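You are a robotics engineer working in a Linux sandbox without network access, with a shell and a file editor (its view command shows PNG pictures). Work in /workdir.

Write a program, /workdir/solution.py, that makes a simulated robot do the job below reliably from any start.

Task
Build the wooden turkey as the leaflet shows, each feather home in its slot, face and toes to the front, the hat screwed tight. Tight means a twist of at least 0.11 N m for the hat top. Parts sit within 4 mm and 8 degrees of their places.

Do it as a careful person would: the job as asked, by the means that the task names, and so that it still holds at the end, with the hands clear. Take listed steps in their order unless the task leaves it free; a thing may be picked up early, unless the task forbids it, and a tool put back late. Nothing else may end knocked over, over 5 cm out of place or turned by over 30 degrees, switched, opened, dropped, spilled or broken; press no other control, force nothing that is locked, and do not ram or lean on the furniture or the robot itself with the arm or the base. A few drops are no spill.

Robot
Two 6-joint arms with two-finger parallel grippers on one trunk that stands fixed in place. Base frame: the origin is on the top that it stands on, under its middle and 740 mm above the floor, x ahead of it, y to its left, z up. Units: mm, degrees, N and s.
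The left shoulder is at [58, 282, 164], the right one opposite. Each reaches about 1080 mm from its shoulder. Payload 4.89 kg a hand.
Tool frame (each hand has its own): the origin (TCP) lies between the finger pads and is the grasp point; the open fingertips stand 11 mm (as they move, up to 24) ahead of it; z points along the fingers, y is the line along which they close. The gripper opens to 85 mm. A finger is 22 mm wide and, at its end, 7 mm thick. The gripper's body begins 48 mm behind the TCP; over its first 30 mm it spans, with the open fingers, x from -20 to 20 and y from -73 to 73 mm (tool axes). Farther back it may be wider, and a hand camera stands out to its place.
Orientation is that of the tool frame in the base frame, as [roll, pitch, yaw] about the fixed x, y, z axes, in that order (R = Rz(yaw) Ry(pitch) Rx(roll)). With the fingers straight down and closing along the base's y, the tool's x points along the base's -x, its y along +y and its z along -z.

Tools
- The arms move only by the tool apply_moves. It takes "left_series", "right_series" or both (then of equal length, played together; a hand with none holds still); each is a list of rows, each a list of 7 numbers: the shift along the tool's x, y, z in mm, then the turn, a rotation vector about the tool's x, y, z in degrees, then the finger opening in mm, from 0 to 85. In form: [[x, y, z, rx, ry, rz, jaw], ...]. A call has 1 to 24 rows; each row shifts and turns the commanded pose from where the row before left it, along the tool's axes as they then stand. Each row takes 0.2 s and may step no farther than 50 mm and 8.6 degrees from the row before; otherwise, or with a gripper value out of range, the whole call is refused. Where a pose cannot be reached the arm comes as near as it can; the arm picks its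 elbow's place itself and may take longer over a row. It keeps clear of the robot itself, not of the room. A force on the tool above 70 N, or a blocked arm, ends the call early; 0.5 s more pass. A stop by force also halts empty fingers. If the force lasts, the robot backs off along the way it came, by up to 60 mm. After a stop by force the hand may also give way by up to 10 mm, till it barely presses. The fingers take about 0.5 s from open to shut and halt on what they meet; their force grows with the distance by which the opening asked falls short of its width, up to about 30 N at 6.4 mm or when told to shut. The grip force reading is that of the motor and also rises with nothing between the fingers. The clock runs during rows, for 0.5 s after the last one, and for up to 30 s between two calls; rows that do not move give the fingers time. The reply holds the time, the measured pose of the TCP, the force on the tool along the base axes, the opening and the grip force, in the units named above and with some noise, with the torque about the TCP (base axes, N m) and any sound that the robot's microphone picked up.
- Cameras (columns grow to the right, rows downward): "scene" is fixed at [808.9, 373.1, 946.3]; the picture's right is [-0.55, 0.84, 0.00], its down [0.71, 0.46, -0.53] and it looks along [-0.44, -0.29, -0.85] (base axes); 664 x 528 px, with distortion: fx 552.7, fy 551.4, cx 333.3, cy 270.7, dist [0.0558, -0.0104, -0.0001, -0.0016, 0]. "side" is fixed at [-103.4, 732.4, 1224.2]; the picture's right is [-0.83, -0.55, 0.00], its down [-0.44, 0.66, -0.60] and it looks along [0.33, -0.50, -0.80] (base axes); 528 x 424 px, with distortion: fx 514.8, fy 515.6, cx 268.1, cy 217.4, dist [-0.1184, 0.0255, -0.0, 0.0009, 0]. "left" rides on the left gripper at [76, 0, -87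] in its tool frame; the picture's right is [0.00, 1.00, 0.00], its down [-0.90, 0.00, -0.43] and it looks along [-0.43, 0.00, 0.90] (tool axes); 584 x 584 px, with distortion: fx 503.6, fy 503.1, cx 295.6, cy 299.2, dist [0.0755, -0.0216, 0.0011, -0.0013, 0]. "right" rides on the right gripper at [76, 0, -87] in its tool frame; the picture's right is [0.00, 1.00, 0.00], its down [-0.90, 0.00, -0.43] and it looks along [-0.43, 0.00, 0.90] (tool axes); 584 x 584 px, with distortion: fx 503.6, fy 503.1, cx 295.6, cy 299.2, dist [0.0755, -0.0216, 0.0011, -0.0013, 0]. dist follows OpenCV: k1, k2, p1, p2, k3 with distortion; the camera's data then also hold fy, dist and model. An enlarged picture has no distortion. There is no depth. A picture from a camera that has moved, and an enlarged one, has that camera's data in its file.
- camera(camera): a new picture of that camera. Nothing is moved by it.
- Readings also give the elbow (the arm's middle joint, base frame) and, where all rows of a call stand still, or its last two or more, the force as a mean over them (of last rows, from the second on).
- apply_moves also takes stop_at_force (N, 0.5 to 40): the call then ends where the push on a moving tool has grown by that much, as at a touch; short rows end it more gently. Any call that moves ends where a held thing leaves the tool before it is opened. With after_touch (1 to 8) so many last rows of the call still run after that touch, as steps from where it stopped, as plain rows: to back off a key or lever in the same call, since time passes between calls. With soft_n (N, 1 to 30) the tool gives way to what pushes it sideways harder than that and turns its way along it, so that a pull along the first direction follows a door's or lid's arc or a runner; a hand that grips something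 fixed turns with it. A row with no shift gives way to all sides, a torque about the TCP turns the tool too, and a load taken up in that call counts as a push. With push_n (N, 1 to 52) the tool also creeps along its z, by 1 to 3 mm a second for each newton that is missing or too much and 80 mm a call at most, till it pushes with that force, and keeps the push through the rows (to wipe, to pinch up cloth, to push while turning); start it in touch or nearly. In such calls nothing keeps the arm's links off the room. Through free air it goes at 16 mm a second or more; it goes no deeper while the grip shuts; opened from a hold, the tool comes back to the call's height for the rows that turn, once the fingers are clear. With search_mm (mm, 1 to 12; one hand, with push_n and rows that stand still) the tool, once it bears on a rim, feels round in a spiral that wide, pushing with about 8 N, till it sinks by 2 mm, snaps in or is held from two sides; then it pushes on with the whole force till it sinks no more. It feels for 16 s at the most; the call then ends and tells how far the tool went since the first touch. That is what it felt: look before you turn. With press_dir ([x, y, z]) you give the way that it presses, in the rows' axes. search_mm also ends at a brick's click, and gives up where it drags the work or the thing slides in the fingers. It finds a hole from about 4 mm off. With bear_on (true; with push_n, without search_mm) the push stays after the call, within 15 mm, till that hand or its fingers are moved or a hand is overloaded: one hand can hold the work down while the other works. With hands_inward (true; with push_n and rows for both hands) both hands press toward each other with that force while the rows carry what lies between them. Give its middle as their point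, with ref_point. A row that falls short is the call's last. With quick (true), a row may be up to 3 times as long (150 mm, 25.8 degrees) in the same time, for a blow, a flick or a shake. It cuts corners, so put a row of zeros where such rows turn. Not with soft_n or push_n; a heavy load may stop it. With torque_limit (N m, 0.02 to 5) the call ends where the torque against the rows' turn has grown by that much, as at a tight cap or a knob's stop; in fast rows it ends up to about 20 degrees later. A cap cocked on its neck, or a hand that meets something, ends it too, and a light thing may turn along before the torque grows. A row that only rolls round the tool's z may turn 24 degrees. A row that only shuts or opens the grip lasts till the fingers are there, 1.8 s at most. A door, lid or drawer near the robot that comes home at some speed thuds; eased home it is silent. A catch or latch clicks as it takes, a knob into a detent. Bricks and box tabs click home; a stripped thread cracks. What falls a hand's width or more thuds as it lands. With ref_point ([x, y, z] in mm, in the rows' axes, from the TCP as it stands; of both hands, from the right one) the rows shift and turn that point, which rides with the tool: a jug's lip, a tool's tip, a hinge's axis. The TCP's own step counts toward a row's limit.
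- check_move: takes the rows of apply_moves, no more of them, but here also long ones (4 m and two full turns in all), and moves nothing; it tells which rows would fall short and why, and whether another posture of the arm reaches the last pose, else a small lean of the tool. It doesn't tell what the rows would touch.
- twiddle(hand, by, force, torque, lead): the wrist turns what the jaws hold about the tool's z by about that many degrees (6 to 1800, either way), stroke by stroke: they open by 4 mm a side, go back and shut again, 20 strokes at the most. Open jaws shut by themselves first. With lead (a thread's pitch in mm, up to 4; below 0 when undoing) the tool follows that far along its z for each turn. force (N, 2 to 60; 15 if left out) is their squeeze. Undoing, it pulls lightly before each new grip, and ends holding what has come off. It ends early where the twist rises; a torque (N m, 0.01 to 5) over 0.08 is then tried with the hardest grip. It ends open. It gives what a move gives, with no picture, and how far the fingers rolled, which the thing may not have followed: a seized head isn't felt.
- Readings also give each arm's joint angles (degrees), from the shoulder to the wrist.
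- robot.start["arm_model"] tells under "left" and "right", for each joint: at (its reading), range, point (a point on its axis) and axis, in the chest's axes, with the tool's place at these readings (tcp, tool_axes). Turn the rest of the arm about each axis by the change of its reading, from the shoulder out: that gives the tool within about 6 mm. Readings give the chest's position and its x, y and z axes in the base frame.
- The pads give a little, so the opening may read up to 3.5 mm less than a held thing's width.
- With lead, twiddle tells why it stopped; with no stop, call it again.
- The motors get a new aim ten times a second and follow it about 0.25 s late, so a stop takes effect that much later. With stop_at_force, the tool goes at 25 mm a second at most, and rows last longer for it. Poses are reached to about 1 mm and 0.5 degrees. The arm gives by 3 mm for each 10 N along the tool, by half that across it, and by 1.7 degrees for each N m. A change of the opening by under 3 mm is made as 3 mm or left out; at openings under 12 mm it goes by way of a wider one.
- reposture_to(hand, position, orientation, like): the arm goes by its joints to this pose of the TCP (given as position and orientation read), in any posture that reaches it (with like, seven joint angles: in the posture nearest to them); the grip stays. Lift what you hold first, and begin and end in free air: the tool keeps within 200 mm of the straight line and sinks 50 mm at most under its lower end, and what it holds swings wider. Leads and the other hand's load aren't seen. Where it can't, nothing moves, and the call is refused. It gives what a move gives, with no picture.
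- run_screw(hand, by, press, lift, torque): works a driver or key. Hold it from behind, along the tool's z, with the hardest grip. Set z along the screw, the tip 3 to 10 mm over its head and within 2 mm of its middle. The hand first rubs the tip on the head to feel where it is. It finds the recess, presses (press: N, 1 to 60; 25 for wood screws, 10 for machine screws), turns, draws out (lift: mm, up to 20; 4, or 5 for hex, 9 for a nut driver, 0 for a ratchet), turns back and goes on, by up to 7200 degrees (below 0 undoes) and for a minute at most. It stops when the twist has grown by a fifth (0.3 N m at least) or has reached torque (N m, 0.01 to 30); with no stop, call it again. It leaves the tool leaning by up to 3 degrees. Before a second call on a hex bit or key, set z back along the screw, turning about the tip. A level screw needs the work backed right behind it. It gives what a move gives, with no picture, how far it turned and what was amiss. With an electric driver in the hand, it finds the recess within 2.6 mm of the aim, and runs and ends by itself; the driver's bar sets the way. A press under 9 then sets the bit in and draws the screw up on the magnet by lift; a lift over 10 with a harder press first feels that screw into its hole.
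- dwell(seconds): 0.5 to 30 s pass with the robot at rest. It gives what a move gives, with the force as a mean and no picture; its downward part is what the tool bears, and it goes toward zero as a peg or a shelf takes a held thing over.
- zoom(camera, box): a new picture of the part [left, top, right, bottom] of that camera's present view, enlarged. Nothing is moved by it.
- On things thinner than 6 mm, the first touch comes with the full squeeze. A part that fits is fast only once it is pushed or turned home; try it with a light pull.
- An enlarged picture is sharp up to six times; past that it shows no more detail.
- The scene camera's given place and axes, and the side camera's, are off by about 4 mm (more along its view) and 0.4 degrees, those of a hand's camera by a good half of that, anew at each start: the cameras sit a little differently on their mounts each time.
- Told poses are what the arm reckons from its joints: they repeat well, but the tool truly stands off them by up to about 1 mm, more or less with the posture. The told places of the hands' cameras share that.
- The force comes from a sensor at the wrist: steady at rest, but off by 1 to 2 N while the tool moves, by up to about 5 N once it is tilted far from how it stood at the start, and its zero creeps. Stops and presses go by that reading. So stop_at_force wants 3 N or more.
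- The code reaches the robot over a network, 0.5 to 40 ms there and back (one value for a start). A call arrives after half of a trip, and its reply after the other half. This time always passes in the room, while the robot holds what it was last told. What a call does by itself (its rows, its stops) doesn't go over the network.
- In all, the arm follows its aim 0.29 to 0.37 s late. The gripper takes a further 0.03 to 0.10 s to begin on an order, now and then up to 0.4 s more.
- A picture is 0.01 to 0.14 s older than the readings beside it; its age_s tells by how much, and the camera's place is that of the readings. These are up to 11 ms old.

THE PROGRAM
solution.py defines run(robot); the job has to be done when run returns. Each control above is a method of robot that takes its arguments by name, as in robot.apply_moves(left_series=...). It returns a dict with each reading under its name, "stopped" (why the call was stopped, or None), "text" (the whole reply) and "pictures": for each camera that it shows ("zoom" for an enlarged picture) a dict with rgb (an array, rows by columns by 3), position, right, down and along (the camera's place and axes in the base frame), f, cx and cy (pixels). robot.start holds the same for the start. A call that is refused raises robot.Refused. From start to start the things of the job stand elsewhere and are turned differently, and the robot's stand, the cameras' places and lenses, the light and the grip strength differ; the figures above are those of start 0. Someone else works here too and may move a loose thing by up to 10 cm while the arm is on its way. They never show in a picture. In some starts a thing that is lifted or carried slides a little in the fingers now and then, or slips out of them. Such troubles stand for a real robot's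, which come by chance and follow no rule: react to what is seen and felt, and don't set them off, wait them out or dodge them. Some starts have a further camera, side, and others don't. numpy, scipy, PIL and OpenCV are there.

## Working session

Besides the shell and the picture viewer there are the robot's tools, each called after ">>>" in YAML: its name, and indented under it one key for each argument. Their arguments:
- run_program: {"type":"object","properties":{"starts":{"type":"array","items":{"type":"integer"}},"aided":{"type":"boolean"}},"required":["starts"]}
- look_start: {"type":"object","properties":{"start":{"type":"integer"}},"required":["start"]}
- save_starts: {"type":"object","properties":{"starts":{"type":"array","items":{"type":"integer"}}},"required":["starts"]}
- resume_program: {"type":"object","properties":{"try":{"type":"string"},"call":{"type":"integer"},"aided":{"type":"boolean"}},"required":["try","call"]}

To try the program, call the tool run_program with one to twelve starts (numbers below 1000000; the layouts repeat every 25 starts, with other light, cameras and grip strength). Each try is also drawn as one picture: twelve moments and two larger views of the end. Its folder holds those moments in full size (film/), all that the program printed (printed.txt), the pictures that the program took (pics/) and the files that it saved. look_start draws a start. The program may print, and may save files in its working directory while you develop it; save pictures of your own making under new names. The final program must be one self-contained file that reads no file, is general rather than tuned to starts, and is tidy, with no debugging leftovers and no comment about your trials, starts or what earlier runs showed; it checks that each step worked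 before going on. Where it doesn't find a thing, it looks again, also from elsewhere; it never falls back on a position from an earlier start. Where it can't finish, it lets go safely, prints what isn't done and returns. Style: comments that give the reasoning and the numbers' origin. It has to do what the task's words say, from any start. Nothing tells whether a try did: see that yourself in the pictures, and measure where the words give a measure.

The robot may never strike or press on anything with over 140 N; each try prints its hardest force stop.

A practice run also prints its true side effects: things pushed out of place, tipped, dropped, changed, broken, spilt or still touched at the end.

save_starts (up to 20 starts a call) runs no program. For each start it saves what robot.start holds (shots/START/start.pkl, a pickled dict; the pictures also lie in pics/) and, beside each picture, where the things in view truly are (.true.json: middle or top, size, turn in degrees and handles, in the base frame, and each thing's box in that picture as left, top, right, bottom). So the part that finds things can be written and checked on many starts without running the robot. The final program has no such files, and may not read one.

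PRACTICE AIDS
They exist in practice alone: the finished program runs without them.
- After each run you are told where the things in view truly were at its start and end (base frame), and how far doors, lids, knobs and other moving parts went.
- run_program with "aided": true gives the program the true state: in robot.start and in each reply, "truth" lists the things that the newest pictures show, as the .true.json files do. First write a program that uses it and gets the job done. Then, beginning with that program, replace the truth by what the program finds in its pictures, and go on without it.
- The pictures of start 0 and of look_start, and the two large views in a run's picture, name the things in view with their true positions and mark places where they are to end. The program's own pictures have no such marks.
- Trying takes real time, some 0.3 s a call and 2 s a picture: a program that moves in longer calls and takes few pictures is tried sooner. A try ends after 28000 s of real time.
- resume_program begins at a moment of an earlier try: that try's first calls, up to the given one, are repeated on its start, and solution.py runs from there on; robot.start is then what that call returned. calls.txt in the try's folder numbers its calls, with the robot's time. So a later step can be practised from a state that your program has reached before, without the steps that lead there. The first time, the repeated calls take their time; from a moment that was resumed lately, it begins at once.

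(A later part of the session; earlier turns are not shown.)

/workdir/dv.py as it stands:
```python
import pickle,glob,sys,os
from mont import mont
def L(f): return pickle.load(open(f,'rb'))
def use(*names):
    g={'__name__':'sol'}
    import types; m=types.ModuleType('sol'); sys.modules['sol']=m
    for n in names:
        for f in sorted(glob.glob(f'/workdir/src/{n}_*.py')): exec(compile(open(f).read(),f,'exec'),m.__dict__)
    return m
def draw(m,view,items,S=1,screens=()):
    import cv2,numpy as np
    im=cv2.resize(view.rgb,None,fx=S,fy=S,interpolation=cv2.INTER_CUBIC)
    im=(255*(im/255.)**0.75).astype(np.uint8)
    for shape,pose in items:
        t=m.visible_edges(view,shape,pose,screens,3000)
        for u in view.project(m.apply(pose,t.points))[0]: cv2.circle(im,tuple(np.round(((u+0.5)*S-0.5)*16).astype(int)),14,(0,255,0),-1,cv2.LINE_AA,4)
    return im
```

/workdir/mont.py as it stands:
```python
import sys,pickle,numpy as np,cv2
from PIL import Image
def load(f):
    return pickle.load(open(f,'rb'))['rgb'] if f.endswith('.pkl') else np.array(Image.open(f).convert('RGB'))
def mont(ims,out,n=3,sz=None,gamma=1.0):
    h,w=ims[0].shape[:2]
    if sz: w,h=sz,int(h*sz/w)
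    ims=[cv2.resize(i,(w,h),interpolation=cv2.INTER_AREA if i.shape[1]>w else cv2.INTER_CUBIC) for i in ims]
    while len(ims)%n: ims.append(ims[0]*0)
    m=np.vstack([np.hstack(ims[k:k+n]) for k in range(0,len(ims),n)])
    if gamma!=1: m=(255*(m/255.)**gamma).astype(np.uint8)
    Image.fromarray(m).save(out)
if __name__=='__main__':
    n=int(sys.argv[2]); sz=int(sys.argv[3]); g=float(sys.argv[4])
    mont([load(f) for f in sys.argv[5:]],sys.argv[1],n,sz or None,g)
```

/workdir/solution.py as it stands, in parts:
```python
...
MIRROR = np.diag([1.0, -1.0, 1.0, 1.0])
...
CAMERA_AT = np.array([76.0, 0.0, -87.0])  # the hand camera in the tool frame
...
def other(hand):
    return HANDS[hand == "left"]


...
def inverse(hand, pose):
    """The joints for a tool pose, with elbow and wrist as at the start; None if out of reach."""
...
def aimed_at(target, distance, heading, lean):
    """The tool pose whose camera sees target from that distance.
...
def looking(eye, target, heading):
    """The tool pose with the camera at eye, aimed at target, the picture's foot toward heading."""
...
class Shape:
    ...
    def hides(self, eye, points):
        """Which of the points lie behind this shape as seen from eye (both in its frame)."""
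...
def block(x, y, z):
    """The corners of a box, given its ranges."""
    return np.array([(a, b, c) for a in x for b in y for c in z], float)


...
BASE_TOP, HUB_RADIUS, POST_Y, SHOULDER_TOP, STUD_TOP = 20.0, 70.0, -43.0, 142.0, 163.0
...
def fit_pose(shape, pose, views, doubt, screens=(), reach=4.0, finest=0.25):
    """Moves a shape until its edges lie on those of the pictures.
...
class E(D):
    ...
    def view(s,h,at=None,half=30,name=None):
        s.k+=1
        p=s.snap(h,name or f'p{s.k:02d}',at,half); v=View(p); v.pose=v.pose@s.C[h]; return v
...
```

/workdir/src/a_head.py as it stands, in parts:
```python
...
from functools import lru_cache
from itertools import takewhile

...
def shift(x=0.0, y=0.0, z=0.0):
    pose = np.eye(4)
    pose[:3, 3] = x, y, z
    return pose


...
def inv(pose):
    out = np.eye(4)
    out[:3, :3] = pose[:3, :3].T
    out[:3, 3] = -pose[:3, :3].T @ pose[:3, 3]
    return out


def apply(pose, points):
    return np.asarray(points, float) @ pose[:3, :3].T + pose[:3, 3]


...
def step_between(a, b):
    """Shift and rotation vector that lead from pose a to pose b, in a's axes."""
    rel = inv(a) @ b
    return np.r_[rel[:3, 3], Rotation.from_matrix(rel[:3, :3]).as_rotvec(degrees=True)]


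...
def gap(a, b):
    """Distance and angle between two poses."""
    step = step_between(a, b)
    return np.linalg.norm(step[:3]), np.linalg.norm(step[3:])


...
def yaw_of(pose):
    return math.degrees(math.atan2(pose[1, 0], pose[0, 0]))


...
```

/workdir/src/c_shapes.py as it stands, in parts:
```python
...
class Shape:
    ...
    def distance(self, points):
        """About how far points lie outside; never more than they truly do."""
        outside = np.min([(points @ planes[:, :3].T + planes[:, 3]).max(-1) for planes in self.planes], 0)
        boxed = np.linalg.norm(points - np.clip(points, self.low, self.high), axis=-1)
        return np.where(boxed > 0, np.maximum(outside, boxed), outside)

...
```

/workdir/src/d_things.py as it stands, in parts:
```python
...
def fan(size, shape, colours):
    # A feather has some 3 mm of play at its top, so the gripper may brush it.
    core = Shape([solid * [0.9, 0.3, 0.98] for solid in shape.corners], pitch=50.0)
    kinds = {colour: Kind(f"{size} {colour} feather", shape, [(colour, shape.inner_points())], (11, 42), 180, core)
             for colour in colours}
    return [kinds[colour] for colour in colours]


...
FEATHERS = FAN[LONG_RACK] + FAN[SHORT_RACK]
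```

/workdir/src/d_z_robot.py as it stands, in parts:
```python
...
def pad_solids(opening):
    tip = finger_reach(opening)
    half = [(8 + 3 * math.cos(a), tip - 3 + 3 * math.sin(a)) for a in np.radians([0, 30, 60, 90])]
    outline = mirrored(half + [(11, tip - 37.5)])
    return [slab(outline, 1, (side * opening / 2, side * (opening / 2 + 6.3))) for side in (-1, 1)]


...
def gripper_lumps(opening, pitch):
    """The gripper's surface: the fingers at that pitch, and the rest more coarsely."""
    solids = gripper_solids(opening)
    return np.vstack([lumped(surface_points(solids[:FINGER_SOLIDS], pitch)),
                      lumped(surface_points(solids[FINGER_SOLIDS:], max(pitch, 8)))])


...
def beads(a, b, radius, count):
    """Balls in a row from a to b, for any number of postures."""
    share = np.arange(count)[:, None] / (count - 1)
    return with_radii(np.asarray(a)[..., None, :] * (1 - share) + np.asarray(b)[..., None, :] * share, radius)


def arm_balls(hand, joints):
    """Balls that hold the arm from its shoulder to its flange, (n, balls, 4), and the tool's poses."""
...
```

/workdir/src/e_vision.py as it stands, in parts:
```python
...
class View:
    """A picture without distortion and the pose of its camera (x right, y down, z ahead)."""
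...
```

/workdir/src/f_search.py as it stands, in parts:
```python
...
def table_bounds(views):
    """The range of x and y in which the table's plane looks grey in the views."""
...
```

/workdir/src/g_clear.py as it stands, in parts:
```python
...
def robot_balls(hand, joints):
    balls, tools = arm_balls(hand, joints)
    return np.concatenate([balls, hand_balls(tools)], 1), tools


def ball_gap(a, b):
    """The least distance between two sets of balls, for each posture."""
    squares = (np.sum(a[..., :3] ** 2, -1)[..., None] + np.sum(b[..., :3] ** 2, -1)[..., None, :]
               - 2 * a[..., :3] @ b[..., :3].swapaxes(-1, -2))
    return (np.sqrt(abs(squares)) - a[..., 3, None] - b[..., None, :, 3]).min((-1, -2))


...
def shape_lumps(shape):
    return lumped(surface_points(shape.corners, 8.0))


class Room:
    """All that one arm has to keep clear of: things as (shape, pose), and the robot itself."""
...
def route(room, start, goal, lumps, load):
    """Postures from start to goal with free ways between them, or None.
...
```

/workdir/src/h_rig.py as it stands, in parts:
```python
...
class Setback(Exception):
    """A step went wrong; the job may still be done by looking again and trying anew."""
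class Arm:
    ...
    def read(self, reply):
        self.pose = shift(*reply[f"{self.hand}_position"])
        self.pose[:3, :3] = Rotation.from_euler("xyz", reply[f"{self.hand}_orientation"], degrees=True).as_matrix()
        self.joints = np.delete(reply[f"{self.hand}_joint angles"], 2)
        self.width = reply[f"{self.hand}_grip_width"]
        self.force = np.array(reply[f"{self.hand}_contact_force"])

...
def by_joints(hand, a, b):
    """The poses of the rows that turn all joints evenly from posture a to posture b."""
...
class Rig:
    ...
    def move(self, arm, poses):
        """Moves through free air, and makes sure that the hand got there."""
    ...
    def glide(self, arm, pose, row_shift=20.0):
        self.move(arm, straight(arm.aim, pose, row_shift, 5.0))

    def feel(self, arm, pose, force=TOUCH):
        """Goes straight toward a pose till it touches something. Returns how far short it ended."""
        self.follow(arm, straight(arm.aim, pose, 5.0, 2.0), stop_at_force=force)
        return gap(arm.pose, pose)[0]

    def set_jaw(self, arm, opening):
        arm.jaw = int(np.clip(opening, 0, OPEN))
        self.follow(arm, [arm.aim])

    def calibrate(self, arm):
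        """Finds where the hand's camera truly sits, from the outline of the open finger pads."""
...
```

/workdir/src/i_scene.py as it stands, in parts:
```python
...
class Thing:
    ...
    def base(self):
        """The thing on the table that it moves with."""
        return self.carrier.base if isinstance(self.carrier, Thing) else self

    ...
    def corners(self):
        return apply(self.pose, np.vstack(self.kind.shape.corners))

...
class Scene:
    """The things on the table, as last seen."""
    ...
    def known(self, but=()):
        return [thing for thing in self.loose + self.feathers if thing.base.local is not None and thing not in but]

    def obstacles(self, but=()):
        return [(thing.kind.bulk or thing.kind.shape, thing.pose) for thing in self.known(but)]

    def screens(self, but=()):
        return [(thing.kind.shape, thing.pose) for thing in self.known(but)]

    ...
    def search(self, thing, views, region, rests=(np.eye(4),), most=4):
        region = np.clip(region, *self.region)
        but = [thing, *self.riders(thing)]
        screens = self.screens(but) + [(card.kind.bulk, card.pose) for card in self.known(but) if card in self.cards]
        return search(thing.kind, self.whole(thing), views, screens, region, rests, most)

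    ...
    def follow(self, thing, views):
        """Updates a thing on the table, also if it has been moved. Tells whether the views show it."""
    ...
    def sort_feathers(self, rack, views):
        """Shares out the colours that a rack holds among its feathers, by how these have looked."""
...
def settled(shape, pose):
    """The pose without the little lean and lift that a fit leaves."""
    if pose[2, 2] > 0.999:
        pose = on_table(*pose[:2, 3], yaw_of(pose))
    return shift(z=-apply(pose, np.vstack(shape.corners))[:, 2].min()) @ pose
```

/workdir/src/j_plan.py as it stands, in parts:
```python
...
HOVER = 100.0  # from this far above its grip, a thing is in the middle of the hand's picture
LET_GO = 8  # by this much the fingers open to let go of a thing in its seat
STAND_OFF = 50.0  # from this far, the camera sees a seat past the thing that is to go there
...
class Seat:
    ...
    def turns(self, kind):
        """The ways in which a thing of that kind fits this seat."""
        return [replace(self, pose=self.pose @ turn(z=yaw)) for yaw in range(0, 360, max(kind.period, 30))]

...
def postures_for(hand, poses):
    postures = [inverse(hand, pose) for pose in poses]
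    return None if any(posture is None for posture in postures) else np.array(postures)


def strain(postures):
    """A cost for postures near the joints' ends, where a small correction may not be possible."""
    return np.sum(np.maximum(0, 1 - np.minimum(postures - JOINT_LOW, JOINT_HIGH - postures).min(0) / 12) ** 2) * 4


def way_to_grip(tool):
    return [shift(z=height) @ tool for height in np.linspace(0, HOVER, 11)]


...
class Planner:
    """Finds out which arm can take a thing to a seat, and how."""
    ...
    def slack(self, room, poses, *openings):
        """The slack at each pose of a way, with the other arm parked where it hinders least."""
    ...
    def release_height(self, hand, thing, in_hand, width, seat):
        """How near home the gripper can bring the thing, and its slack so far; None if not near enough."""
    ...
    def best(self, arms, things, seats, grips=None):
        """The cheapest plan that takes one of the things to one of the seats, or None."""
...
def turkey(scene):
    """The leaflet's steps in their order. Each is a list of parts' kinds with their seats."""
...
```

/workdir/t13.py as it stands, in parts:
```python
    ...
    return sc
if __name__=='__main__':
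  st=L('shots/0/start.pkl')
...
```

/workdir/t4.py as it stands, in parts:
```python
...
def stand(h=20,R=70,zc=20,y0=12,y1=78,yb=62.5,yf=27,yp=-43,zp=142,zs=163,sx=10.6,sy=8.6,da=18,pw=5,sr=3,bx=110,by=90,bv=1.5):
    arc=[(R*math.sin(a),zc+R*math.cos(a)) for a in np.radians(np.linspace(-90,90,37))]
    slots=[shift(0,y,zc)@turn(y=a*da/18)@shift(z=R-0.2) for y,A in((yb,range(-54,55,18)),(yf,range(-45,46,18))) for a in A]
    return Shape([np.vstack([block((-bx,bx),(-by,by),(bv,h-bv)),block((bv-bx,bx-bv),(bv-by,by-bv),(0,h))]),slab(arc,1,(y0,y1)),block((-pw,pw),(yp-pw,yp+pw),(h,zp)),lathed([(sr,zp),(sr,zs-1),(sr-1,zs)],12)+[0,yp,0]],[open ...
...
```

```bash
cd /workdir && sed -i 's/solid \* \[0.9, 0.3, 0.98\]/solid * [0.85, 0.1, 0.965]/' src/d_things.py && sed -i 's/^LET_GO = 8 /LET_GO = 6 /' src/j_plan.py && cat > src/k_job.py <<'EOF'


# ---------------------------------------------------------------- getting about and looking

# Camera places and targets that show the left half of the table; the right arm takes their
# mirror images. The hand stays well above the cards, which are the tallest things at 265 mm.
SURVEY = [((400, 250, 640), (230, 280, 0), 0), ((260, 130, 600), (480, 170, 0), 0),
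          ((200, 120, 600), (60, 190, 0), -60), ((330, 300, 620), (520, 480, 0), 0),
          ((420, 330, 620), (250, 560, 0), 0)]
ABOVE_ALL = 330.0


class Worker:
    """Takes the hands about the table, and keeps the scene up to date with their cameras."""

    def __init__(self, robot):
        self.rig, self.scene = Rig(robot), Scene()
        self.arms = list(self.rig.arms.values())

    def idle(self, arm):
        return self.rig.arms[other(arm.hand)]

    def way(self, arm, goal):
        room = Room(arm.hand, self.scene.obstacles([arm.load]), self.idle(arm).joints)
        lumps = np.vstack([gripper_lumps(opening, 10) for opening in {arm.opening, arm.opening if arm.load else arm.jaw}])
        load = apply(arm.load.local, shape_lumps(arm.load.kind.shape)) if arm.load else NO_LUMPS
        return route(room, arm.joints, goal, lumps, load)

    def go(self, arm, way):
        poses = []
        for a, b in zip(way, way[1:]):
            poses += poses[-1:] * 2 + by_joints(arm.hand, a, b)  # it halts at each corner
        self.rig.move(arm, poses)

    def park(self, arm, keep_free, wide=50.0):
        """Parks an arm clear of the balls keep_free. Tells whether that worked."""
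        spots = np.array(PARKED)
        gaps = np.minimum(ball_gap(robot_balls(arm.hand, spots)[0], keep_free), wide)
        free = Room(arm.hand, self.scene.obstacles()).slack(spots, gripper_lumps(OPEN, 12)) > 5
        for index in np.lexsort((travel(spots - arm.joints), -gaps)):
            way = self.way(arm, spots[index]) if free[index] and gaps[index] > SELF_MARGIN else None
            if way is not None:
                self.go(arm, way)
                return True
        return False

    def travel(self, arm, pose, then=(), sight=np.zeros((0, 4))):
        """Takes a hand to a pose, with the other arm out of the way of that and of the poses then."""
        postures = postures_for(arm.hand, [pose, *then])
        if postures is None:
            raise Setback(f"the {arm.hand} arm cannot reach there")
        idle = self.idle(arm)
        keep_free = np.vstack([*robot_balls(arm.hand, postures)[0], sight])
        passed = robot_balls(arm.hand, np.linspace(arm.joints, postures[0], 6))[0].reshape(-1, 4)
        for needed in (keep_free, np.vstack([keep_free, passed])):
            if ball_gap(robot_balls(idle.hand, idle.joints)[0][0], needed) < 40 or idle.pose[2, 3] < ABOVE_ALL:
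                self.park(idle, needed)
            way = self.way(arm, postures[0])
            if way is not None:
                return self.go(arm, way)
        raise Setback(f"the {arm.hand} arm finds no free way")

    def survey(self):
        views = []
        for arm in self.arms:
            for eye, target, heading in SURVEY:
                pose = looking(eye, target, heading)
                self.travel(arm, pose if arm.hand == "left" else MIRROR @ pose @ MIRROR)
                views.append(self.rig.look(arm))
        return views

    def look_down_on(self, point, size, earlier):
        """Views of a place from above all things, from elsewhere than the earlier views."""
        eyes = np.array([view.pose[:3, 3] for view in earlier] + [np.full(3, 1e4)])
        options = []
        for arm, heading, lean in product(self.arms, range(0, 360, 30), (5, 20, 35)):
            pose = aimed_at(point, (ABOVE_ALL + 130 - point[2]) / math.cos(math.radians(lean)), heading, lean)
            posture = inverse(arm.hand, pose)
            if posture is not None:
                eye = apply(pose, CAMERA_AT)
                sight = beads(point + [0, 0, 25], eye, 12, 20)[:-4]
                hidden = sum(shape.hides(apply(inv(at), eye), apply(inv(at), point[None] + [0, 0, 5]))[0]
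                             for shape, at in self.scene.screens() if shape.distance(apply(inv(at), point)) > 30)
                own = np.vstack([MAST, arm_balls(arm.hand, posture)[0][0, :WRIST_BALL + 5]])
                hidden += ball_gap(own, sight) < 0
                cost = (5 * hidden + 3 * np.exp(-np.linalg.norm(eyes - eye, axis=1) / 120).sum() + lean / 50
                        + travel(posture - arm.joints) / 2000 + strain(posture[None]))
                options.append((cost, arm, pose, posture, sight))
        for _, arm, pose, posture, sight in sorted(options, key=lambda option: option[0]):
            if Room(arm.hand, self.scene.obstacles()).slack([posture], gripper_lumps(OPEN, 12))[0] > 10:
                self.travel(arm, pose, sight=sight)
                return [self.rig.look(arm), self.rig.look(arm, point + block(*[(-size, size)] * 2, (0, 1)))]
        return []

    def find(self, thing, views, region, rests=(np.eye(4),)):
        """Searches the views for a thing, and adds views of the likeliest places till it is sure."""
        closer = []
        for looks in range(4):
            fit = self.scene.search(thing, views + closer, region, rests, 4 + 2 * looks)
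            if fit.match > SURE or fit.pose is None or looks == 3:
                break
            shape = thing.kind.shape
            closer += self.look_down_on(apply(fit.pose, shape.middle), shape.radius + 40, closer[::2])
        if fit.match > FOUND:
            thing.put(fit.pose)
        return fit.match > FOUND

    def look_round(self):
        for arm in self.arms:
            self.rig.glide(arm, shift(z=max(450 - arm.pose[2, 3], 0)) @ arm.aim, ROW_SHIFT)
            self.rig.calibrate(arm)
        views = self.survey()
        self.scene.region = table_bounds(views)
        for thing in self.scene.loose:
            self.find(thing, views, TABLE)
        for rack in self.scene.racks:
            self.scene.sort_feathers(rack, views)


# ---------------------------------------------------------------- building

class Builder(Worker):

    def check_site(self, arm, thing):
        """Looks at a thing that is about to be touched, and at what stands round it."""
        views = [self.rig.look(arm)]
        if not self.scene.follow(thing.base, views):
            raise Setback(f"the {thing.base.kind.name} is not where it was")
        return views

    def pick(self, plan):
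        arm, thing, grip, rig = plan.arm, plan.thing, plan.grip, self.rig
        arm.jaw = plan.opening
        way = way_to_grip(thing.pose @ grip.tool)
        self.travel(arm, way[-1], way[:1])
        tips = apply(way[0], np.vstack(pad_solids(plan.opening)))[:, 2].min()
        for height in (thing.corners[:, 2].max() - tips + 10, None):
            before = thing.pose
            self.check_site(arm, thing)
            if np.any(np.greater(gap(before, thing.pose), (10, 10))):
                raise Setback(f"the {thing.kind.name} has been moved")
            if height:
                rig.glide(arm, shift(z=height) @ thing.pose @ grip.tool)
        short = rig.feel(arm, thing.pose @ grip.tool)
        if short > 3:
            rig.glide(arm, shift(z=HOVER) @ arm.aim)
            raise Setback(f"the fingers met something on their way to the {thing.kind.name}")
        rig.set_jaw(arm, 0)
        if abs(arm.width - grip.width) > 4:
            rig.set_jaw(arm, plan.opening)
            rig.glide(arm, shift(z=HOVER) @ arm.aim)
            raise Setback(f"the fingers missed the {thing.kind.name}")
        arm.load, thing.carrier, thing.local = thing, arm, inv(grip.tool)
        rig.glide(arm, shift(z=HOVER) @ arm.aim)

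    def in_hand(self, arm, views):
        thing = arm.load
        doubt = [2, 0.5, 1.5, 0.6, 2, 0.7] if thing.kind in FEATHERS else [2, 0.5, 1.5, 1.5, 2, 3]
        fit = fit_pose(thing.kind.shape, thing.pose, views, doubt, self.scene.screens([thing]), 3.0, 0.2, arm.pose)
        thing.put(fit.pose, arm)
        return fit

    def sight(self, arm, seat):
        """Measures the held thing and its seat in the same pictures, so that the camera's errors cancel."""
        thing, carrier = arm.load, seat.carrier
        views = self.check_site(arm, carrier)
        views.append(self.rig.look(arm, np.vstack([thing.corners, apply(seat.at(0), block((-25, 25), (-25, 25), (seat.entry,)))])))
        self.in_hand(arm, views)
        shape = carrier.kind.shape
        fit = fit_pose(shape, settled(shape, carrier.pose), views, [3, 3, 1.5, 0.3, 0.3, 1.5],
                       self.scene.screens([carrier]), 2.5, 0.2)
        carrier.put(fit.pose)

    def insert(self, arm, seat, width):
        thing, rig = arm.load, self.rig

        def tool_at(height):
            return seat.at(height) @ inv(thing.local)

        self.travel(arm, tool_at(seat.entry + STAND_OFF), [tool_at(seat.spare)])
        self.sight(arm, seat)
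        rig.glide(arm, tool_at(seat.entry + 8))
        self.sight(arm, seat)
        release = Planner(self.scene).release_height(arm.hand, thing, thing.local, width, seat)
        if release is None:
            raise Setback(f"there is no room to put in the {thing.kind.name}")
        rig.glide(arm, tool_at(seat.entry + 3))
        short = rig.feel(arm, tool_at(release[0] - (1 if release[0] == 0 else 0)))
        if short > 2.5:
            raise Setback(f"the {thing.kind.name} did not go in")
        rig.set_jaw(arm, width + LET_GO)
        arm.load = None
        away = shift(*seat.at(0)[:3, 2] * (seat.entry + 30 - release[0]))
        thing.put(seat.at(0), seat.carrier)
        rig.glide(arm, away @ arm.aim)

    def mount(self, step):
        planner = Planner(self.scene)
        for kind, seat in step:
            things = [thing for thing in self.scene.known() if thing.kind is kind and not thing.built]
            plan = planner.best(self.arms, things, seat.turns(kind))
            if plan:
                self.pick(plan)
                self.insert(plan.arm, plan.seat, plan.grip.width)
                plan.thing.built = True
                step.remove((kind, seat))
                return
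        raise Setback("no plan")

    def build(self):
        self.look_round()
        for step in turkey(self.scene):
            while step:
                self.mount(step)


def run(robot):
    Builder(robot).build()
EOF
sed -i 's/from itertools import takewhile/from itertools import product, takewhile/' src/a_head.py
cat > devlog.py <<'EOF'


# ======== dev logging
import pickle,time as _time,traceback
np.set_printoptions(precision=1,suppress=True,linewidth=200)
G={'n':0,'calls':0,'t':0,'B':None,'cpu':_time.process_time()}
def log(*a): print(f"[{G['calls']} {G['t']:.0f}s]",*a)
_call=Rig.call
def call(self,control,**kw):
    r=_call(self,control,**kw); G['calls']+=1; G['t']=r.get('time',G['t']); G['last']=r
    if 'left_position' in r:
        ex=[l for l in r['text'].split('\n') if l.strip() and not l.startswith(('left_','right_','chest','time','head','truth'))]
        ex=[l.replace('the force on the tool changed by as much as was asked','TOUCH')[:260 if 'TOUCH' not in l and 'as much as' not in l else 45] for l in ex]
        if ex and control not in('camera','zoom'): log('  !',control,' | '.join(ex))
    if r.get('truth'): G['truth']=r['truth']
    return r
Rig.call=call
_look=Rig.look
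def look(self,arm,points=None,masked=True):
    v=_look(self,arm,points,masked); v.n=G['calls']; B=G['B']
    d=dict(rgb=cv2.imencode('.jpg',v.rgb,[1,96])[1],f=v.f,centre=v.centre,pose=v.pose,white=v.white,depth=cv2.imencode('.png',np.clip(v.depth,0,65535).astype(np.uint16))[1],hand=arm.hand,tool=arm.pose,width=arm.width,zoom=points is not None,
           things=[(t.kind.name,t.pose,'arm' if isinstance(t.carrier,Arm) else t.carrier and t.carrier.kind.name,t.built) for t in B.scene.known()],truth=G.get('truth'))
    pickle.dump(d,open(f'view{v.n:04d}.pkl','wb')); return v
Rig.look=look
def wrap(cls,name,show):
    f=getattr(cls,name)
    def g(self,*a,**k):
        pre=show(self,a,None,True)
        r=f(self,*a,**k); s=show(self,a,r,pre)
        if s: log(s)
        return r
    setattr(cls,name,g)
def P3(T): return f"({T[0,3]:.0f},{T[1,3]:.0f},{T[2,3]:.0f};{yaw_of(T):.0f})"
wrap(Scene,'search',lambda s,a,r,p: None if p is True else f" search {a[0].kind.name} {r.match:.2f} {P3(r.pose) if r.pose is not None else ''} views {len(a[1])}")
_score=Scene.score
def score(self,thing,fit,views):
    r=_score(self,thing,fit,views); G['score']=(round(fit.match,2),round(fit.count),round(float(r),2)); return r
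Scene.score=score
wrap(Scene,'follow',lambda s,a,r,p: a[0].pose if p is True else f"  follow {a[0].kind.name} {r} {G['score']} {step_between(p,a[0].pose)[[0,1,5]]}")
wrap(Builder,'in_hand',lambda s,a,r,p: a[0].load.local if p is True else f"  in hand {r.match:.2f} n{r.count:.0f} {step_between(p,a[0].load.local)}")
wrap(Rig,'feel',lambda s,a,r,p: None if p is True else f"  feel short {r:.1f} off {step_between(a[1],a[0].pose)} F {a[0].force}")
wrap(Rig,'set_jaw',lambda s,a,r,p: None if p is True else f"  jaw {a[1]} -> {a[0].width} F {a[0].force}")
wrap(Worker,'way',lambda s,a,r,p: _time.process_time() if p is True else (f"  way {a[0].hand} {None if r is None else len(r)} {_time.process_time()-p:.1f}s" if r is None or len(r)>2 else None))
_pick=Builder.pick
def pick(self,plan):
    log('PICK',plan.thing.kind.name,plan.arm.hand,P3(plan.thing.pose),f"grip cost {plan.grip.cost:.1f} w {plan.grip.width} open {plan.opening} cpu {_time.process_time()-G['cpu']:.0f}"); return _pick(self,plan)
Builder.pick=pick
_init=Worker.__init__
def init(self,robot): _init(self,robot); G['B']=self
Worker.__init__=init
EOF
cat > mk.sh <<'EOF'
#!/bin/bash
cd /workdir; cat src/*.py "$@" > solution.py; python3 -m pyflakes solution.py 2>/dev/null | head; python3 -c "import ast;ast.parse(open('solution.py').read())"
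EOF
chmod +x mk.sh; ./mk.sh devlog.py; timeout 300 python3 t13.py 0 1
```

```text
0 7 l0.2 l0.0 r0.2 r0.2 r0.2 l0.0 r0.0 r3.0 l0.5 l0.5 l0.5 l0.5 l0.5 r0.0/76 l0.2/47 r0.0/11 r0.0 l0.0 l0.2 r0.0
1 11 *l0.0 *r1.0 *r0.0 *r0.0 *r0.2 *r0.0 !!long_red:lr *r0.5 *l0.5 *l0.5 *l0.5 *l0.5 !!short_purple:lr l0.0/76 l0.0/51 r0.2/8 l0.0 l0.2 r0.0 l0.0
```

>>> run_program:
  starts: [0]

```text
start 0: the program crashed; ended at 84 s after 58 calls; force stops 0; side effects: turkey long is still touched; picture: runs/012_start0/film.png
truly, at the start (base frame, mm): turkey stand middle [245.0, 82.0, 81.0], turned -91.0 degrees; red feather middle [308.0, 331.0, 75.0], turned -107.0 degrees; orange feather middle [356.0, 492.0, 75.0], turned -107.0 degrees; yellow feather middle [393.0, 393.0, 75.0], turned -107.0 degrees; green feather middle [324.0, 385.0, 75.0], turned -107.0 degrees; yellow feather middle [377.0, 340.0, 75.0], turned -107.0 degrees; orange feather middle [340.0, 439.0, 75.0], turned -107.0 degrees; red feather middle [410.0, 447.0, 75.0], turned -107.0 degrees; purple feather middle [377.0, -163.0, 51.0], turned -62.0 degrees; cream feather middle [309.0, -172.0, 51.0], turned -62.0 degrees; blue feather middle [354.0, -121.0, 51.0], turned -62.0 degrees; blue feather middle [286.0, -130.0, 51.0], turned -62.0 degrees; cream feather middle [399.0, -206.0, 51.0], turned -62.0 degrees; purple feather middle [331.0, -214.0, 51.0], turned -62.0 degrees; orange feet middle [152.0, 276.0, 5.0], turned -6.0 degrees; turkey body middle [36.0, -280.0, 28.0], turned -138.0 degrees
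truly, at the end (base frame, mm): turkey stand middle [245.0, 82.0, 81.0], turned -91.0 degrees; red feather middle [306.0, -13.0, 88.0], turned 89.0 degrees; orange feather middle [356.0, 492.0, 75.0], turned -107.0 degrees; yellow feather middle [393.0, 393.0, 75.0], turned -107.0 degrees; green feather middle [324.0, 385.0, 75.0], turned -107.0 degrees; yellow feather middle [377.0, 340.0, 75.0], turned -107.0 degrees; orange feather middle [340.0, 439.0, 75.0], turned -107.0 degrees; red feather middle [311.0, 175.0, 87.0], turned -91.0 degrees; purple feather middle [377.0, -163.0, 51.0], turned -62.0 degrees; cream feather middle [309.0, -172.0, 51.0], turned -62.0 degrees; blue feather middle [354.0, -121.0, 51.0], turned -62.0 degrees; blue feather middle [286.0, -130.0, 51.0], turned -62.0 degrees; cream feather middle [399.0, -206.0, 51.0], turned -62.0 degrees; purple feather middle [331.0, -214.0, 51.0], turned -62.0 degrees; orange feet middle [152.0, 276.0, 5.0], turned -6.0 degrees; turkey body middle [36.0, -280.0, 28.0], turned -138.0 degrees
joints allow a turn about the tool's z of: [230.0, -110.0]
[42 63s]   jaw 14 -> 14.1 F [ 2.   2.  -0.7]
[43 64s]   ! apply_moves left joints allow a turn about the tool's z of: [220.0, -120.0]
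[43 64s] PICK long red feather left (309,331,7;-106) grip cost 0.0 w 8 open 28 cpu 20
[44 67s]   ! apply_moves left joints allow a turn about the tool's z of: [230.0, -110.0]
[45 67s]   follow long rack True (np.float64(0.79), 180, 0.58) [-0.9 -0.8 -0.1]
[46 68s]   ! apply_moves left joints allow a turn about the tool's z of: [230.0, -110.0]
[47 68s]   follow long rack True (np.float64(0.74), 209, 0.54) [0.2 0.1 0. ]
[48 70s]   ! apply_moves left joints allow a turn about the tool's z of: [230.0, -110.0]
[48 70s]   feel short 0.2 off [-0.1  0.2 -0.1 -0.1 -0.2 -0.1] F [-0.4 -0.1  0.6]
[49 72s]   ! apply_moves left joints allow a turn about the tool's z of: [230.0, -110.0]
[49 72s]   jaw 0 -> 8.0 F [-0.3 -0.3  0.4]
[50 74s]   ! apply_moves left joints allow a turn about the tool's z of: [230.0, -110.0]
[51 79s]   ! apply_moves left joints allow a turn about the tool's z of: [150.0, -190.0]
[52 79s]   follow stand True (np.float64(0.63), 315, 0.45) [ 0.1  0.  -0. ]
[53 79s]   in hand 0.86 n142 [ 0.7  0.1  1.  -0.1  0.2  0.3]
[54 80s]   ! apply_moves left joints allow a turn about the tool's z of: [150.0, -190.0]
[55 80s]   follow stand True (np.float64(0.65), 328, 0.46) [ 0.2 -0.2  0. ]
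[56 80s]   in hand 0.90 n143 [ 0.  -0.1  0.4 -0.   0.  -0.1]
[57 82s]   ! apply_moves left joints allow a turn about the tool's z of: [150.0, -190.0]
[58 84s]   ! apply_moves left joints allow a turn about the tool's z of: [150.0, -190.0] | stopped in row 6 (left hand): TOUCH; the comm
[58 84s]   feel short 3.2 off [ 0.2  0.4 -3.1 -0.  -0.3 -0.4] F [-1.9 -4.3  1.4]
Traceback (most recent call last):
  File "solution.py", line 1731, in run
    Builder(robot).build()
    ~~~~~~~~~~~~~~~~~~~~^^
  File "solution.py", line 1727, in build
    self.mount(step)
    ~~~~~~~~~~^^^^^^
  File "solution.py", line 1717, in mount
    self.insert(plan.arm, plan.seat, plan.grip.width)
    ~~~~~~~~~~~^^^^^^^^^^^^^^^^^^^^^^^^^^^^^^^^^^^^^^
  File "solution.py", line 1703, in insert
    raise Setback(f"the {thing.kind.name} did not go in")
<run_path>.Setback: the long red feather did not go in
```

```bash
cd /workdir && sed -i "s/'time','head','truth'))\]/'time','head','truth')) and 'joints allow' not in l]/; s/G\['score'\]=(round(fit.match,2),round(fit.count),round(float(r),2))/G['score']=f'{fit.match:.2f} n{fit.count:.0f} s{r:.2f}'/" devlog.py && grep -v "joints allow" runs/012_start0/printed.txt | head -36 | cut -c1-170; ls runs/012_start0 | head -50 | tr '\n' ' '
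```

```text
[26 25s]  search stand 0.47 (246,82,-1;-92) views 10
[26 25s]  search long rack 0.49 (363,404,-1;-107) views 10
[26 25s]  search short rack 0.48 (343,-168,1;118) views 10
[26 25s]  search colour card 0.53 (488,403,-1;-9) views 10
[26 25s]  search leaflet 0.52 (463,-233,-1;-4) views 10
[26 25s]  search feet 0.64 (153,289,-3;-6) views 10
[26 25s]  search body 0.59 (37,-281,-0;43) views 10
[26 25s]  search wings 0.53 (425,93,-3;124) views 10
[26 25s]  search head 0.49 (257,-349,-1;-58) views 10
[26 25s]  search brim 0.79 (221,538,1;0) views 10
[26 25s]  search hat 0.63 (383,-7,0;-16) views 10
[26 25s]  search collar 0.51 (227,280,-0;27) views 10
[26 25s] PICK long red feather left (410,448,6;-107) grip cost 0.2 w 8 open 28 cpu 19
[28 46s]   follow long rack True (np.float64(0.74), 115, 0.39) [ 1.   0.6 -0. ]
[30 48s]   follow long rack True (np.float64(0.77), 109, 0.44) [-0.2 -0.2  0.1]
[31 50s]   feel short 0.3 off [-0.1 -0.2  0.2  0.   0.   0.3] F [-0.9 -1.3  0.4]
[32 52s]   jaw 0 -> 8.0 F [-0.7 -1.1  0.6]
[33 54s]   way left 3 0.1s
[35 57s]   follow stand True (np.float64(0.6), 300, 0.44) [ 1.  -0.2  0.5]
[36 57s]   in hand 0.74 n211 [-0.4  0.2 -0.8  0.1 -0.4  0.1]
[38 59s]   follow stand True (np.float64(0.58), 315, 0.44) [-0.9  0.4  0.1]
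[39 59s]   in hand 0.67 n210 [ 0.   0.2  0.4 -0.   0.3  0.3]
[41 62s]   feel short 1.3 off [-1.1 -0.4 -0.6 -0.2  0.   0.2] F [1.8 4.4 0.7]
[42 63s]   jaw 14 -> 14.1 F [ 2.   2.  -0.7]
[43 64s] PICK long red feather left (309,331,7;-106) grip cost 0.0 w 8 open 28 cpu 20
[45 67s]   follow long rack True (np.float64(0.79), 180, 0.58) [-0.9 -0.8 -0.1]
[47 68s]   follow long rack True (np.float64(0.74), 209, 0.54) [0.2 0.1 0. ]
[48 70s]   feel short 0.2 off [-0.1  0.2 -0.1 -0.1 -0.2 -0.1] F [-0.4 -0.1  0.6]
[49 72s]   jaw 0 -> 8.0 F [-0.3 -0.3  0.4]
[52 79s]   follow stand True (np.float64(0.63), 315, 0.45) [ 0.1  0.  -0. ]
[53 79s]   in hand 0.86 n142 [ 0.7  0.1  1.  -0.1  0.2  0.3]
[55 80s]   follow stand True (np.float64(0.65), 328, 0.46) [ 0.2 -0.2  0. ]
[56 80s]   in hand 0.90 n143 [ 0.  -0.1  0.4 -0.   0.  -0.1]
[58 84s]   feel short 3.2 off [ 0.2  0.4 -3.1 -0.  -0.3 -0.4] F [-1.9 -4.3  1.4]
Traceback (most recent call last):
calls.txt film film.png pics printed.txt solution.py view0003.pkl view0006.pkl view0008.pkl view0010.pkl view0012.pkl view0014.pkl view0016.pkl view0018.pkl view0020.pkl view0022.pkl view0024.pkl view0026.pkl view0028.pkl view0030.pkl view0035.pkl view0036.pkl view0038.pkl view0039.pkl view0045.pkl view0047.pkl view0052.pkl view0053.pkl view0055.pkl view0056.pkl 
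```

```bash
cd /workdir && cat > x2.py <<'EOF'

def insert(self, arm, seat, width):
    thing, rig = arm.load, self.rig
    def tool_at(height): return seat.at(height) @ inv(thing.local)
    self.travel(arm, tool_at(seat.entry + STAND_OFF), [tool_at(seat.spare)])
    self.sight(arm, seat)
    rig.glide(arm, tool_at(seat.entry + 8))
    self.sight(arm, seat)
    release = Planner(self.scene).release_height(arm.hand, thing, thing.local, width, seat)
    log('release',release)
    rig.glide(arm, tool_at(seat.entry + 3))
    goal=tool_at(release[0] - (1 if release[0] == 0 else 0))
    short = rig.feel(arm, goal)
    if thing.kind is HAT: return
    if short > 2.5:
        log('hole bottom at', (thing.pose[2,3]))
        rig.follow(arm,[arm.aim]*2,push_n=8,search_mm=3)
        log('after search',step_between(goal,arm.pose),arm.force)
        arm.aim=arm.pose
        rig.glide(arm,shift(z=4)@arm.pose)
        short=rig.feel(arm,shift(z=goal[2,3]-arm.aim[2,3])@arm.aim)
    rig.set_jaw(arm, width + LET_GO)
    rig.call('dwell',seconds=0.5)
    arm.load = None
    away = shift(*seat.at(0)[:3, 2] * (seat.entry + 30 - release[0]))
    thing.put(seat.at(0), seat.carrier)
    rig.glide(arm, away @ arm.aim)
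    v=[rig.look(arm),rig.look(arm,thing.corners)]
    self.scene.follow(self.scene.stand,v[:1])
    f=fit_pose(thing.kind.shape,thing.pose,v,[.5,.5,4,1,1,4],self.scene.screens([thing]))
    log('seated',round(f.match,2),step_between(thing.pose,f.pose))
Builder.insert=insert
def side_views(B,point,size,n=2):
    done=0
    for lean in (80,70,60):
      for heading in range(0,360,30):
        for arm in B.arms:
            T=aimed_at(point,260,heading,lean); q=inverse(arm.hand,T)
            if q is None or arm.load or Room(arm.hand,B.scene.obstacles()).slack([q],gripper_lumps(85,10))[0]<16: continue
            try: B.travel(arm,T)
            except Setback as e: print(e); continue
            B.rig.look(arm,point+block((-size,size),(-size,size),(-size,size))); log('side view',heading,lean); done+=1
            if done>=n: return
            break
def run(robot):
    B=Builder(robot); B.look_round()
    side_views(B,B.scene.parts[HAT].middle,16,1)
    for step in turkey(B.scene)[2:-1]:
        while step: B.mount(step)
    side_views(B,apply(B.scene.stand.pose,[0,POST_Y,125]),35,2)
EOF
./mk.sh devlog.py x2.py
```

```text
(no output)
```

>>> run_program:
  starts: [0]

```text
start 0: the program crashed; ended at 206 s after 121 calls; force stops 0; side effects: none; picture: runs/013_start0/film.png
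truly, at the start (base frame, mm): turkey stand middle [245.0, 82.0, 81.0], turned -91.0 degrees; red feather middle [308.0, 331.0, 75.0], turned -107.0 degrees; orange feather middle [356.0, 492.0, 75.0], turned -107.0 degrees; yellow feather middle [393.0, 393.0, 75.0], turned -107.0 degrees; green feather middle [324.0, 385.0, 75.0], turned -107.0 degrees; yellow feather middle [377.0, 340.0, 75.0], turned -107.0 degrees; orange feather middle [340.0, 439.0, 75.0], turned -107.0 degrees; red feather middle [410.0, 447.0, 75.0], turned -107.0 degrees; purple feather middle [377.0, -163.0, 51.0], turned -62.0 degrees; cream feather middle [309.0, -172.0, 51.0], turned -62.0 degrees; blue feather middle [354.0, -121.0, 51.0], turned -62.0 degrees; blue feather middle [286.0, -130.0, 51.0], turned -62.0 degrees; cream feather middle [399.0, -206.0, 51.0], turned -62.0 degrees; purple feather middle [331.0, -214.0, 51.0], turned -62.0 degrees; orange feet middle [152.0, 276.0, 5.0], turned -6.0 degrees; turkey body middle [36.0, -280.0, 28.0], turned -138.0 degrees
truly, at the end (base frame, mm): turkey stand middle [248.0, 84.0, 81.0], turned -93.0 degrees; red feather middle [308.0, 331.0, 75.0], turned -107.0 degrees; orange feather middle [356.0, 492.0, 75.0], turned -107.0 degrees; yellow feather middle [393.0, 393.0, 75.0], turned -107.0 degrees; green feather middle [324.0, 385.0, 75.0], turned -107.0 degrees; yellow feather middle [377.0, 340.0, 75.0], turned -107.0 degrees; orange feather middle [340.0, 439.0, 75.0], turned -107.0 degrees; red feather middle [410.0, 447.0, 75.0], turned -107.0 degrees; purple feather middle [377.0, -163.0, 51.0], turned -62.0 degrees; cream feather middle [309.0, -172.0, 51.0], turned -62.0 degrees; blue feather middle [354.0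, -121.0, 51.0], turned -62.0 degrees; blue feather middle [286.0, -130.0, 51.0], turned -62.0 degrees; cream feather middle [399.0, -206.0, 51.0], turned -62.0 degrees; purple feather middle [331.0, -214.0, 51.0], turned -62.0 degrees; orange feet middle [191.0, 86.0, 25.0], turned -93.0 degrees; turkey body middle [205.0, 86.0, 58.0], turned -95.0 degrees
! apply_moves stopped in row 15 (right hand): TOUCH; the co
[112 180s]   feel short 2.6 off [ 0.1  0.2 -2.6  0.  -0.1 -0.1] F [-0.3 -0.3  0.6]
[112 180s] hole bottom at 95.02322110084462
[113 196s]   ! apply_moves the right tool went since the first touch: [3.4, 3.4, -2.9] | stopped in row 2 (right hand): it sank and bears again, or is held from two sides; the commanded pose is now the measured one
[113 196s] after search [-3.3 -2.9  0.7 -0.2 -0.6  1.6] [-0.2 -3.2  1.3]
[115 198s]   feel short 0.9 off [-0.6  0.  -0.7 -0.1  0.   0.1] F [-2.8 -2.   1.7]
[116 200s]   jaw 39 -> 39.2 F [-0.6 -0.1 -0.2]
[120 202s]   follow stand True 0.70 n337 s0.49 [-2.1  2.6 -1.2]
[120 202s] seated 0.68 [ 0.3  0.7  0.6 -0.9 -0.1  0.5]
[120 202s] PICK head left (256,-348,-1;-58) grip cost 0.0 w 42 open 62 cpu 27
[120 202s]   way right 3 0.1s
[121 206s]   ! apply_moves right hand out of reach, approached as far as the arm can: row 10 (row 10: the arm would meet the other arm; short by 40.0 mm and 4.0 degrees)
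Traceback (most recent call last):
  File "solution.py", line 1830, in run
    while step: B.mount(step)
                ~~~~~~~^^^^^^
  File "solution.py", line 1716, in mount
    self.pick(plan)
    ~~~~~~~~~^^^^^^
  File "solution.py", line 1777, in pick
    log('PICK',plan.thing.kind.name,plan.arm.hand,P3(plan.thing.pose),f"grip cost {plan.grip.cost:.1f} w {plan.grip.width} open {plan.opening} cpu {_time.process_time()-G['cpu']:.0f}"); return _pick(self,plan)
                                                                                                                                                                                                 ~~~~~^^^^^^^^^^^
  File "solution.py", line 1648, in pick
    self.travel(arm, way[-1], way[:1])
    ~~~~~~~~~~~^^^^^^^^^^^^^^^^^^^^^^^
  File "solution.py", line 1570, in travel
    self.park(idle, needed)
    ~~~~~~~~~^^^^^^^^^^^^^^
  File "solution.py", line 1556, in park
    self.go(arm, way)
    ~~~~~~~^^^^^^^^^^
  File "solution.py", line 1546, in go
    self.rig.move(arm, poses)
    ~~~~~~~~~~~~~^^^^^^^^^^^^
  File "solution.py", line 1141, in move
    raise Setback(f"the {arm.hand} arm did not get through: {stopped or 'it fell short'}")
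<run_path>.Setback: the right arm did not get through: it fell short
```

```bash
cd /workdir && sed -n '13,200p' runs/013_start0/printed.txt | grep -v "^  File\|^    \|follow" | cut -c1-190
```

```text
[28 46s] side view 30 60
[28 46s] PICK feet right (153,289,-2;-6) grip cost 0.0 w 55.5 open 76 cpu 19
[28 46s]   way left 4 0.1s
[35 62s]   feel short 0.6 off [ 0.3 -0.4  0.2 -0.  -0.1 -0.2] F [-0.6  0.1  0.5]
[36 64s]   jaw 0 -> 56.8 F [-0.2  0.1  0.7]
[40 69s]   in hand 0.61 n514 [ 0.7 -0.1 -0.9 -0.5 -0.2  0.1]
[43 70s]   in hand 0.62 n522 [-0.1 -0.   0.4  0.1  0.1  0.2]
[43 70s] release (np.float64(72.0), np.float64(10.904195856314946))
[45 75s]   feel short 0.8 off [-0.8  0.   0.1 -0.  -0.1  0.1] F [-0.3 -0.4  0.1]
[46 76s]   jaw 61.5 -> 61.6 F [-0.4 -0.4  0.2]
[50 79s] seated 0.72 [ 0.6 -0.1  0.7  0.   0.8  0.3]
[50 79s] PICK body left (37,-281,-0;41) grip cost 0.0 w 58 open 78 cpu 21
[50 79s]   way right None 1.7s
[52 90s]   way left 4 0.2s
[57 100s]   feel short 0.6 off [-0.1  0.4  0.4  0.   0.2  0.1] F [-0.1 -0.4  0. ]
[58 101s]   jaw 0 -> 57.3 F [-0.1  0.1  0.2]
[62 106s]   in hand 0.75 n234 [ 0.2  0.3  0.4  0.1 -0.1  0.2]
[65 108s]   in hand 0.74 n231 [ 0.4  0.3  0.5 -0.1  0.   0.2]
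[65 108s] release (np.float64(50.96), np.float64(16.889489020530743))
[67 111s]   ! apply_moves stopped in row 8 (left hand): TOUCH; the comm
[67 111s]   feel short 60.0 off [ -0.3  -0.3 -60.   -0.1  -0.2  -0. ] F [-0.3 -0.6 -1.3]
[67 111s] hole bottom at 139.71195851351658
[68 120s]   ! apply_moves the left tool went since the first touch: [-1.3, 1.0, -51.1] | stopped in row 2 (left hand): it sank and bears again, or is held from two sides; the commanded pose 
[68 120s] after search [ 1.7  0.1  2.2 -0.  -0.8  0.6] [-0.2 -0.4  0.2]
[70 122s]   feel short 0.5 off [-0.2 -0.3 -0.4  0.   0.1  0. ] F [ 0.  -0.5 -0.6]
[71 123s]   jaw 64 -> 64.8 F [-0.1 -0.1 -0.1]
[75 126s] seated 0.73 [ 0.7  1.1  2.1  0.2 -0.1 -0.8]
[75 126s] PICK wings left (425,93,-2;124) grip cost 0.0 w 28 open 48 cpu 24
[80 133s]   feel short 0.7 off [-0.1 -0.1 -0.7  0.  -0.3  0.3] F [-0.1  0.1  0.1]
[81 134s]   jaw 0 -> 28.0 F [-0.5 -0.2  0. ]
[85 139s]   in hand 0.60 n309 [ 0.8 -0.1 -1.1 -0.3  0.4  0.3]
[88 140s]   in hand 0.62 n312 [-0.  -0.1  0.3  0.1 -0.1 -0. ]
[88 140s] release (np.float64(11.454545454545453), np.float64(8.825231961765326))
[90 145s]   feel short 0.7 off [ 0.  -0.7  0.   0.1 -0.1  0.3] F [ 1.2 -3.3  1.6]
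[91 146s]   jaw 34 -> 33.9 F [-0.6 -0.5  0.4]
[95 149s] seated 0.55 [-0.9 -0.2 -1.6 -0.7  1.1  0.2]
[95 149s] PICK collar right (227,280,-0;29) grip cost 0.0 w 33 open 53 cpu 26
[102 168s]   feel short 0.6 off [ 0.5  0.3  0.   0.2  0.1 -0.2] F [-0.5 -0.2  0.2]
[103 170s]   jaw 0 -> 32.0 F [-0.5 -0.3  0.1]
[107 174s]   in hand 0.50 n121 [-0.3 -0.9  1.8 -4.1  0.8  1.5]
[110 175s]   in hand 0.49 n123 [ 0.1  0.1 -0.3 -0.2 -0.   0.4]
[110 175s] release (np.float64(0.0), np.float64(10.928483297977266))
[112 180s]   ! apply_moves stopped in row 15 (right hand): TOUCH; the co
[112 180s]   feel short 2.6 off [ 0.1  0.2 -2.6  0.  -0.1 -0.1] F [-0.3 -0.3  0.6]
[112 180s] hole bottom at 95.02322110084462
[113 196s]   ! apply_moves the right tool went since the first touch: [3.4, 3.4, -2.9] | stopped in row 2 (right hand): it sank and bears again, or is held from two sides; the commanded pose
[113 196s] after search [-3.3 -2.9  0.7 -0.2 -0.6  1.6] [-0.2 -3.2  1.3]
[115 198s]   feel short 0.9 off [-0.6  0.  -0.7 -0.1  0.   0.1] F [-2.8 -2.   1.7]
[116 200s]   jaw 39 -> 39.2 F [-0.6 -0.1 -0.2]
[120 202s] seated 0.68 [ 0.3  0.7  0.6 -0.9 -0.1  0.5]
[120 202s] PICK head left (256,-348,-1;-58) grip cost 0.0 w 42 open 62 cpu 27
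[120 202s]   way right 3 0.1s
[121 206s]   ! apply_moves right hand out of reach, approached as far as the arm can: row 10 (row 10: the arm would meet the other arm; short by 40.0 mm and 4.0 degrees)
Traceback (most recent call last):
<run_path>.Setback: the right arm did not get through: it fell short
```

```bash
cd /workdir && cat > vw.py <<'EOF'
from dv import *
m=use(*'abcdefghijk'); globals().update({k:v for k,v in vars(m).items() if not k.startswith('__')})
np.set_printoptions(precision=2,suppress=True,linewidth=160)
KINDS={k.name:k for k in (STAND,LONG_RACK,SHORT_RACK,LEAFLET,COLOUR_CARD,FEET,BODY,WINGS,COLLAR,HEAD,BRIM,HAT,*FEATHERS)}
def RUN(r): return glob.glob(f'/workdir/runs/{int(r):03d}_*')[0]
def LV(r,n):
    d=L(f'{RUN(r)}/view{int(n):04d}.pkl'); P=d['pose']
    v=View(dict(rgb=cv2.imdecode(d['rgb'],1),f=d['f'],cx=d['centre'][0],cy=d['centre'][1],position=P[:3,3],right=P[:3,0],down=P[:3,1],along=P[:3,2]))
    v.white=d['white']; dp=cv2.imdecode(d['depth'],-1).astype(np.float32); dp[dp>60000]=np.inf; v.depth=dp; v.d=d; v.n=int(n)
    v.things=[(KINDS[n],p,c,b) for n,p,c,b in d['things']]; return v
def nums(r): return sorted(int(f[-8:-4]) for f in glob.glob(RUN(r)+'/view*.pkl'))
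def overlay(v,S=1,on=True):
    it=[(k.shape,p) for k,p,c,b in v.things]
    im=draw(m,v,it if on else [],S,it); im=np.ascontiguousarray(im); cv2.putText(im,str(v.n),(4,22),0,0.7,(255,0,0),2); return im
if __name__=='__main__':
    r=sys.argv[1]; ims=[overlay(LV(r,n.rstrip('-')),1,not n.endswith('-')) for n in sys.argv[2:]]
    n=len(ims); mont(ims,'v/a.png',n if n<4 else 3 if n<7 else 4,None if n<4 else 480 if n<7 else 380,1.0)
EOF
python3 vw.py 13 28- 107 119
```

```text
(no output)
```

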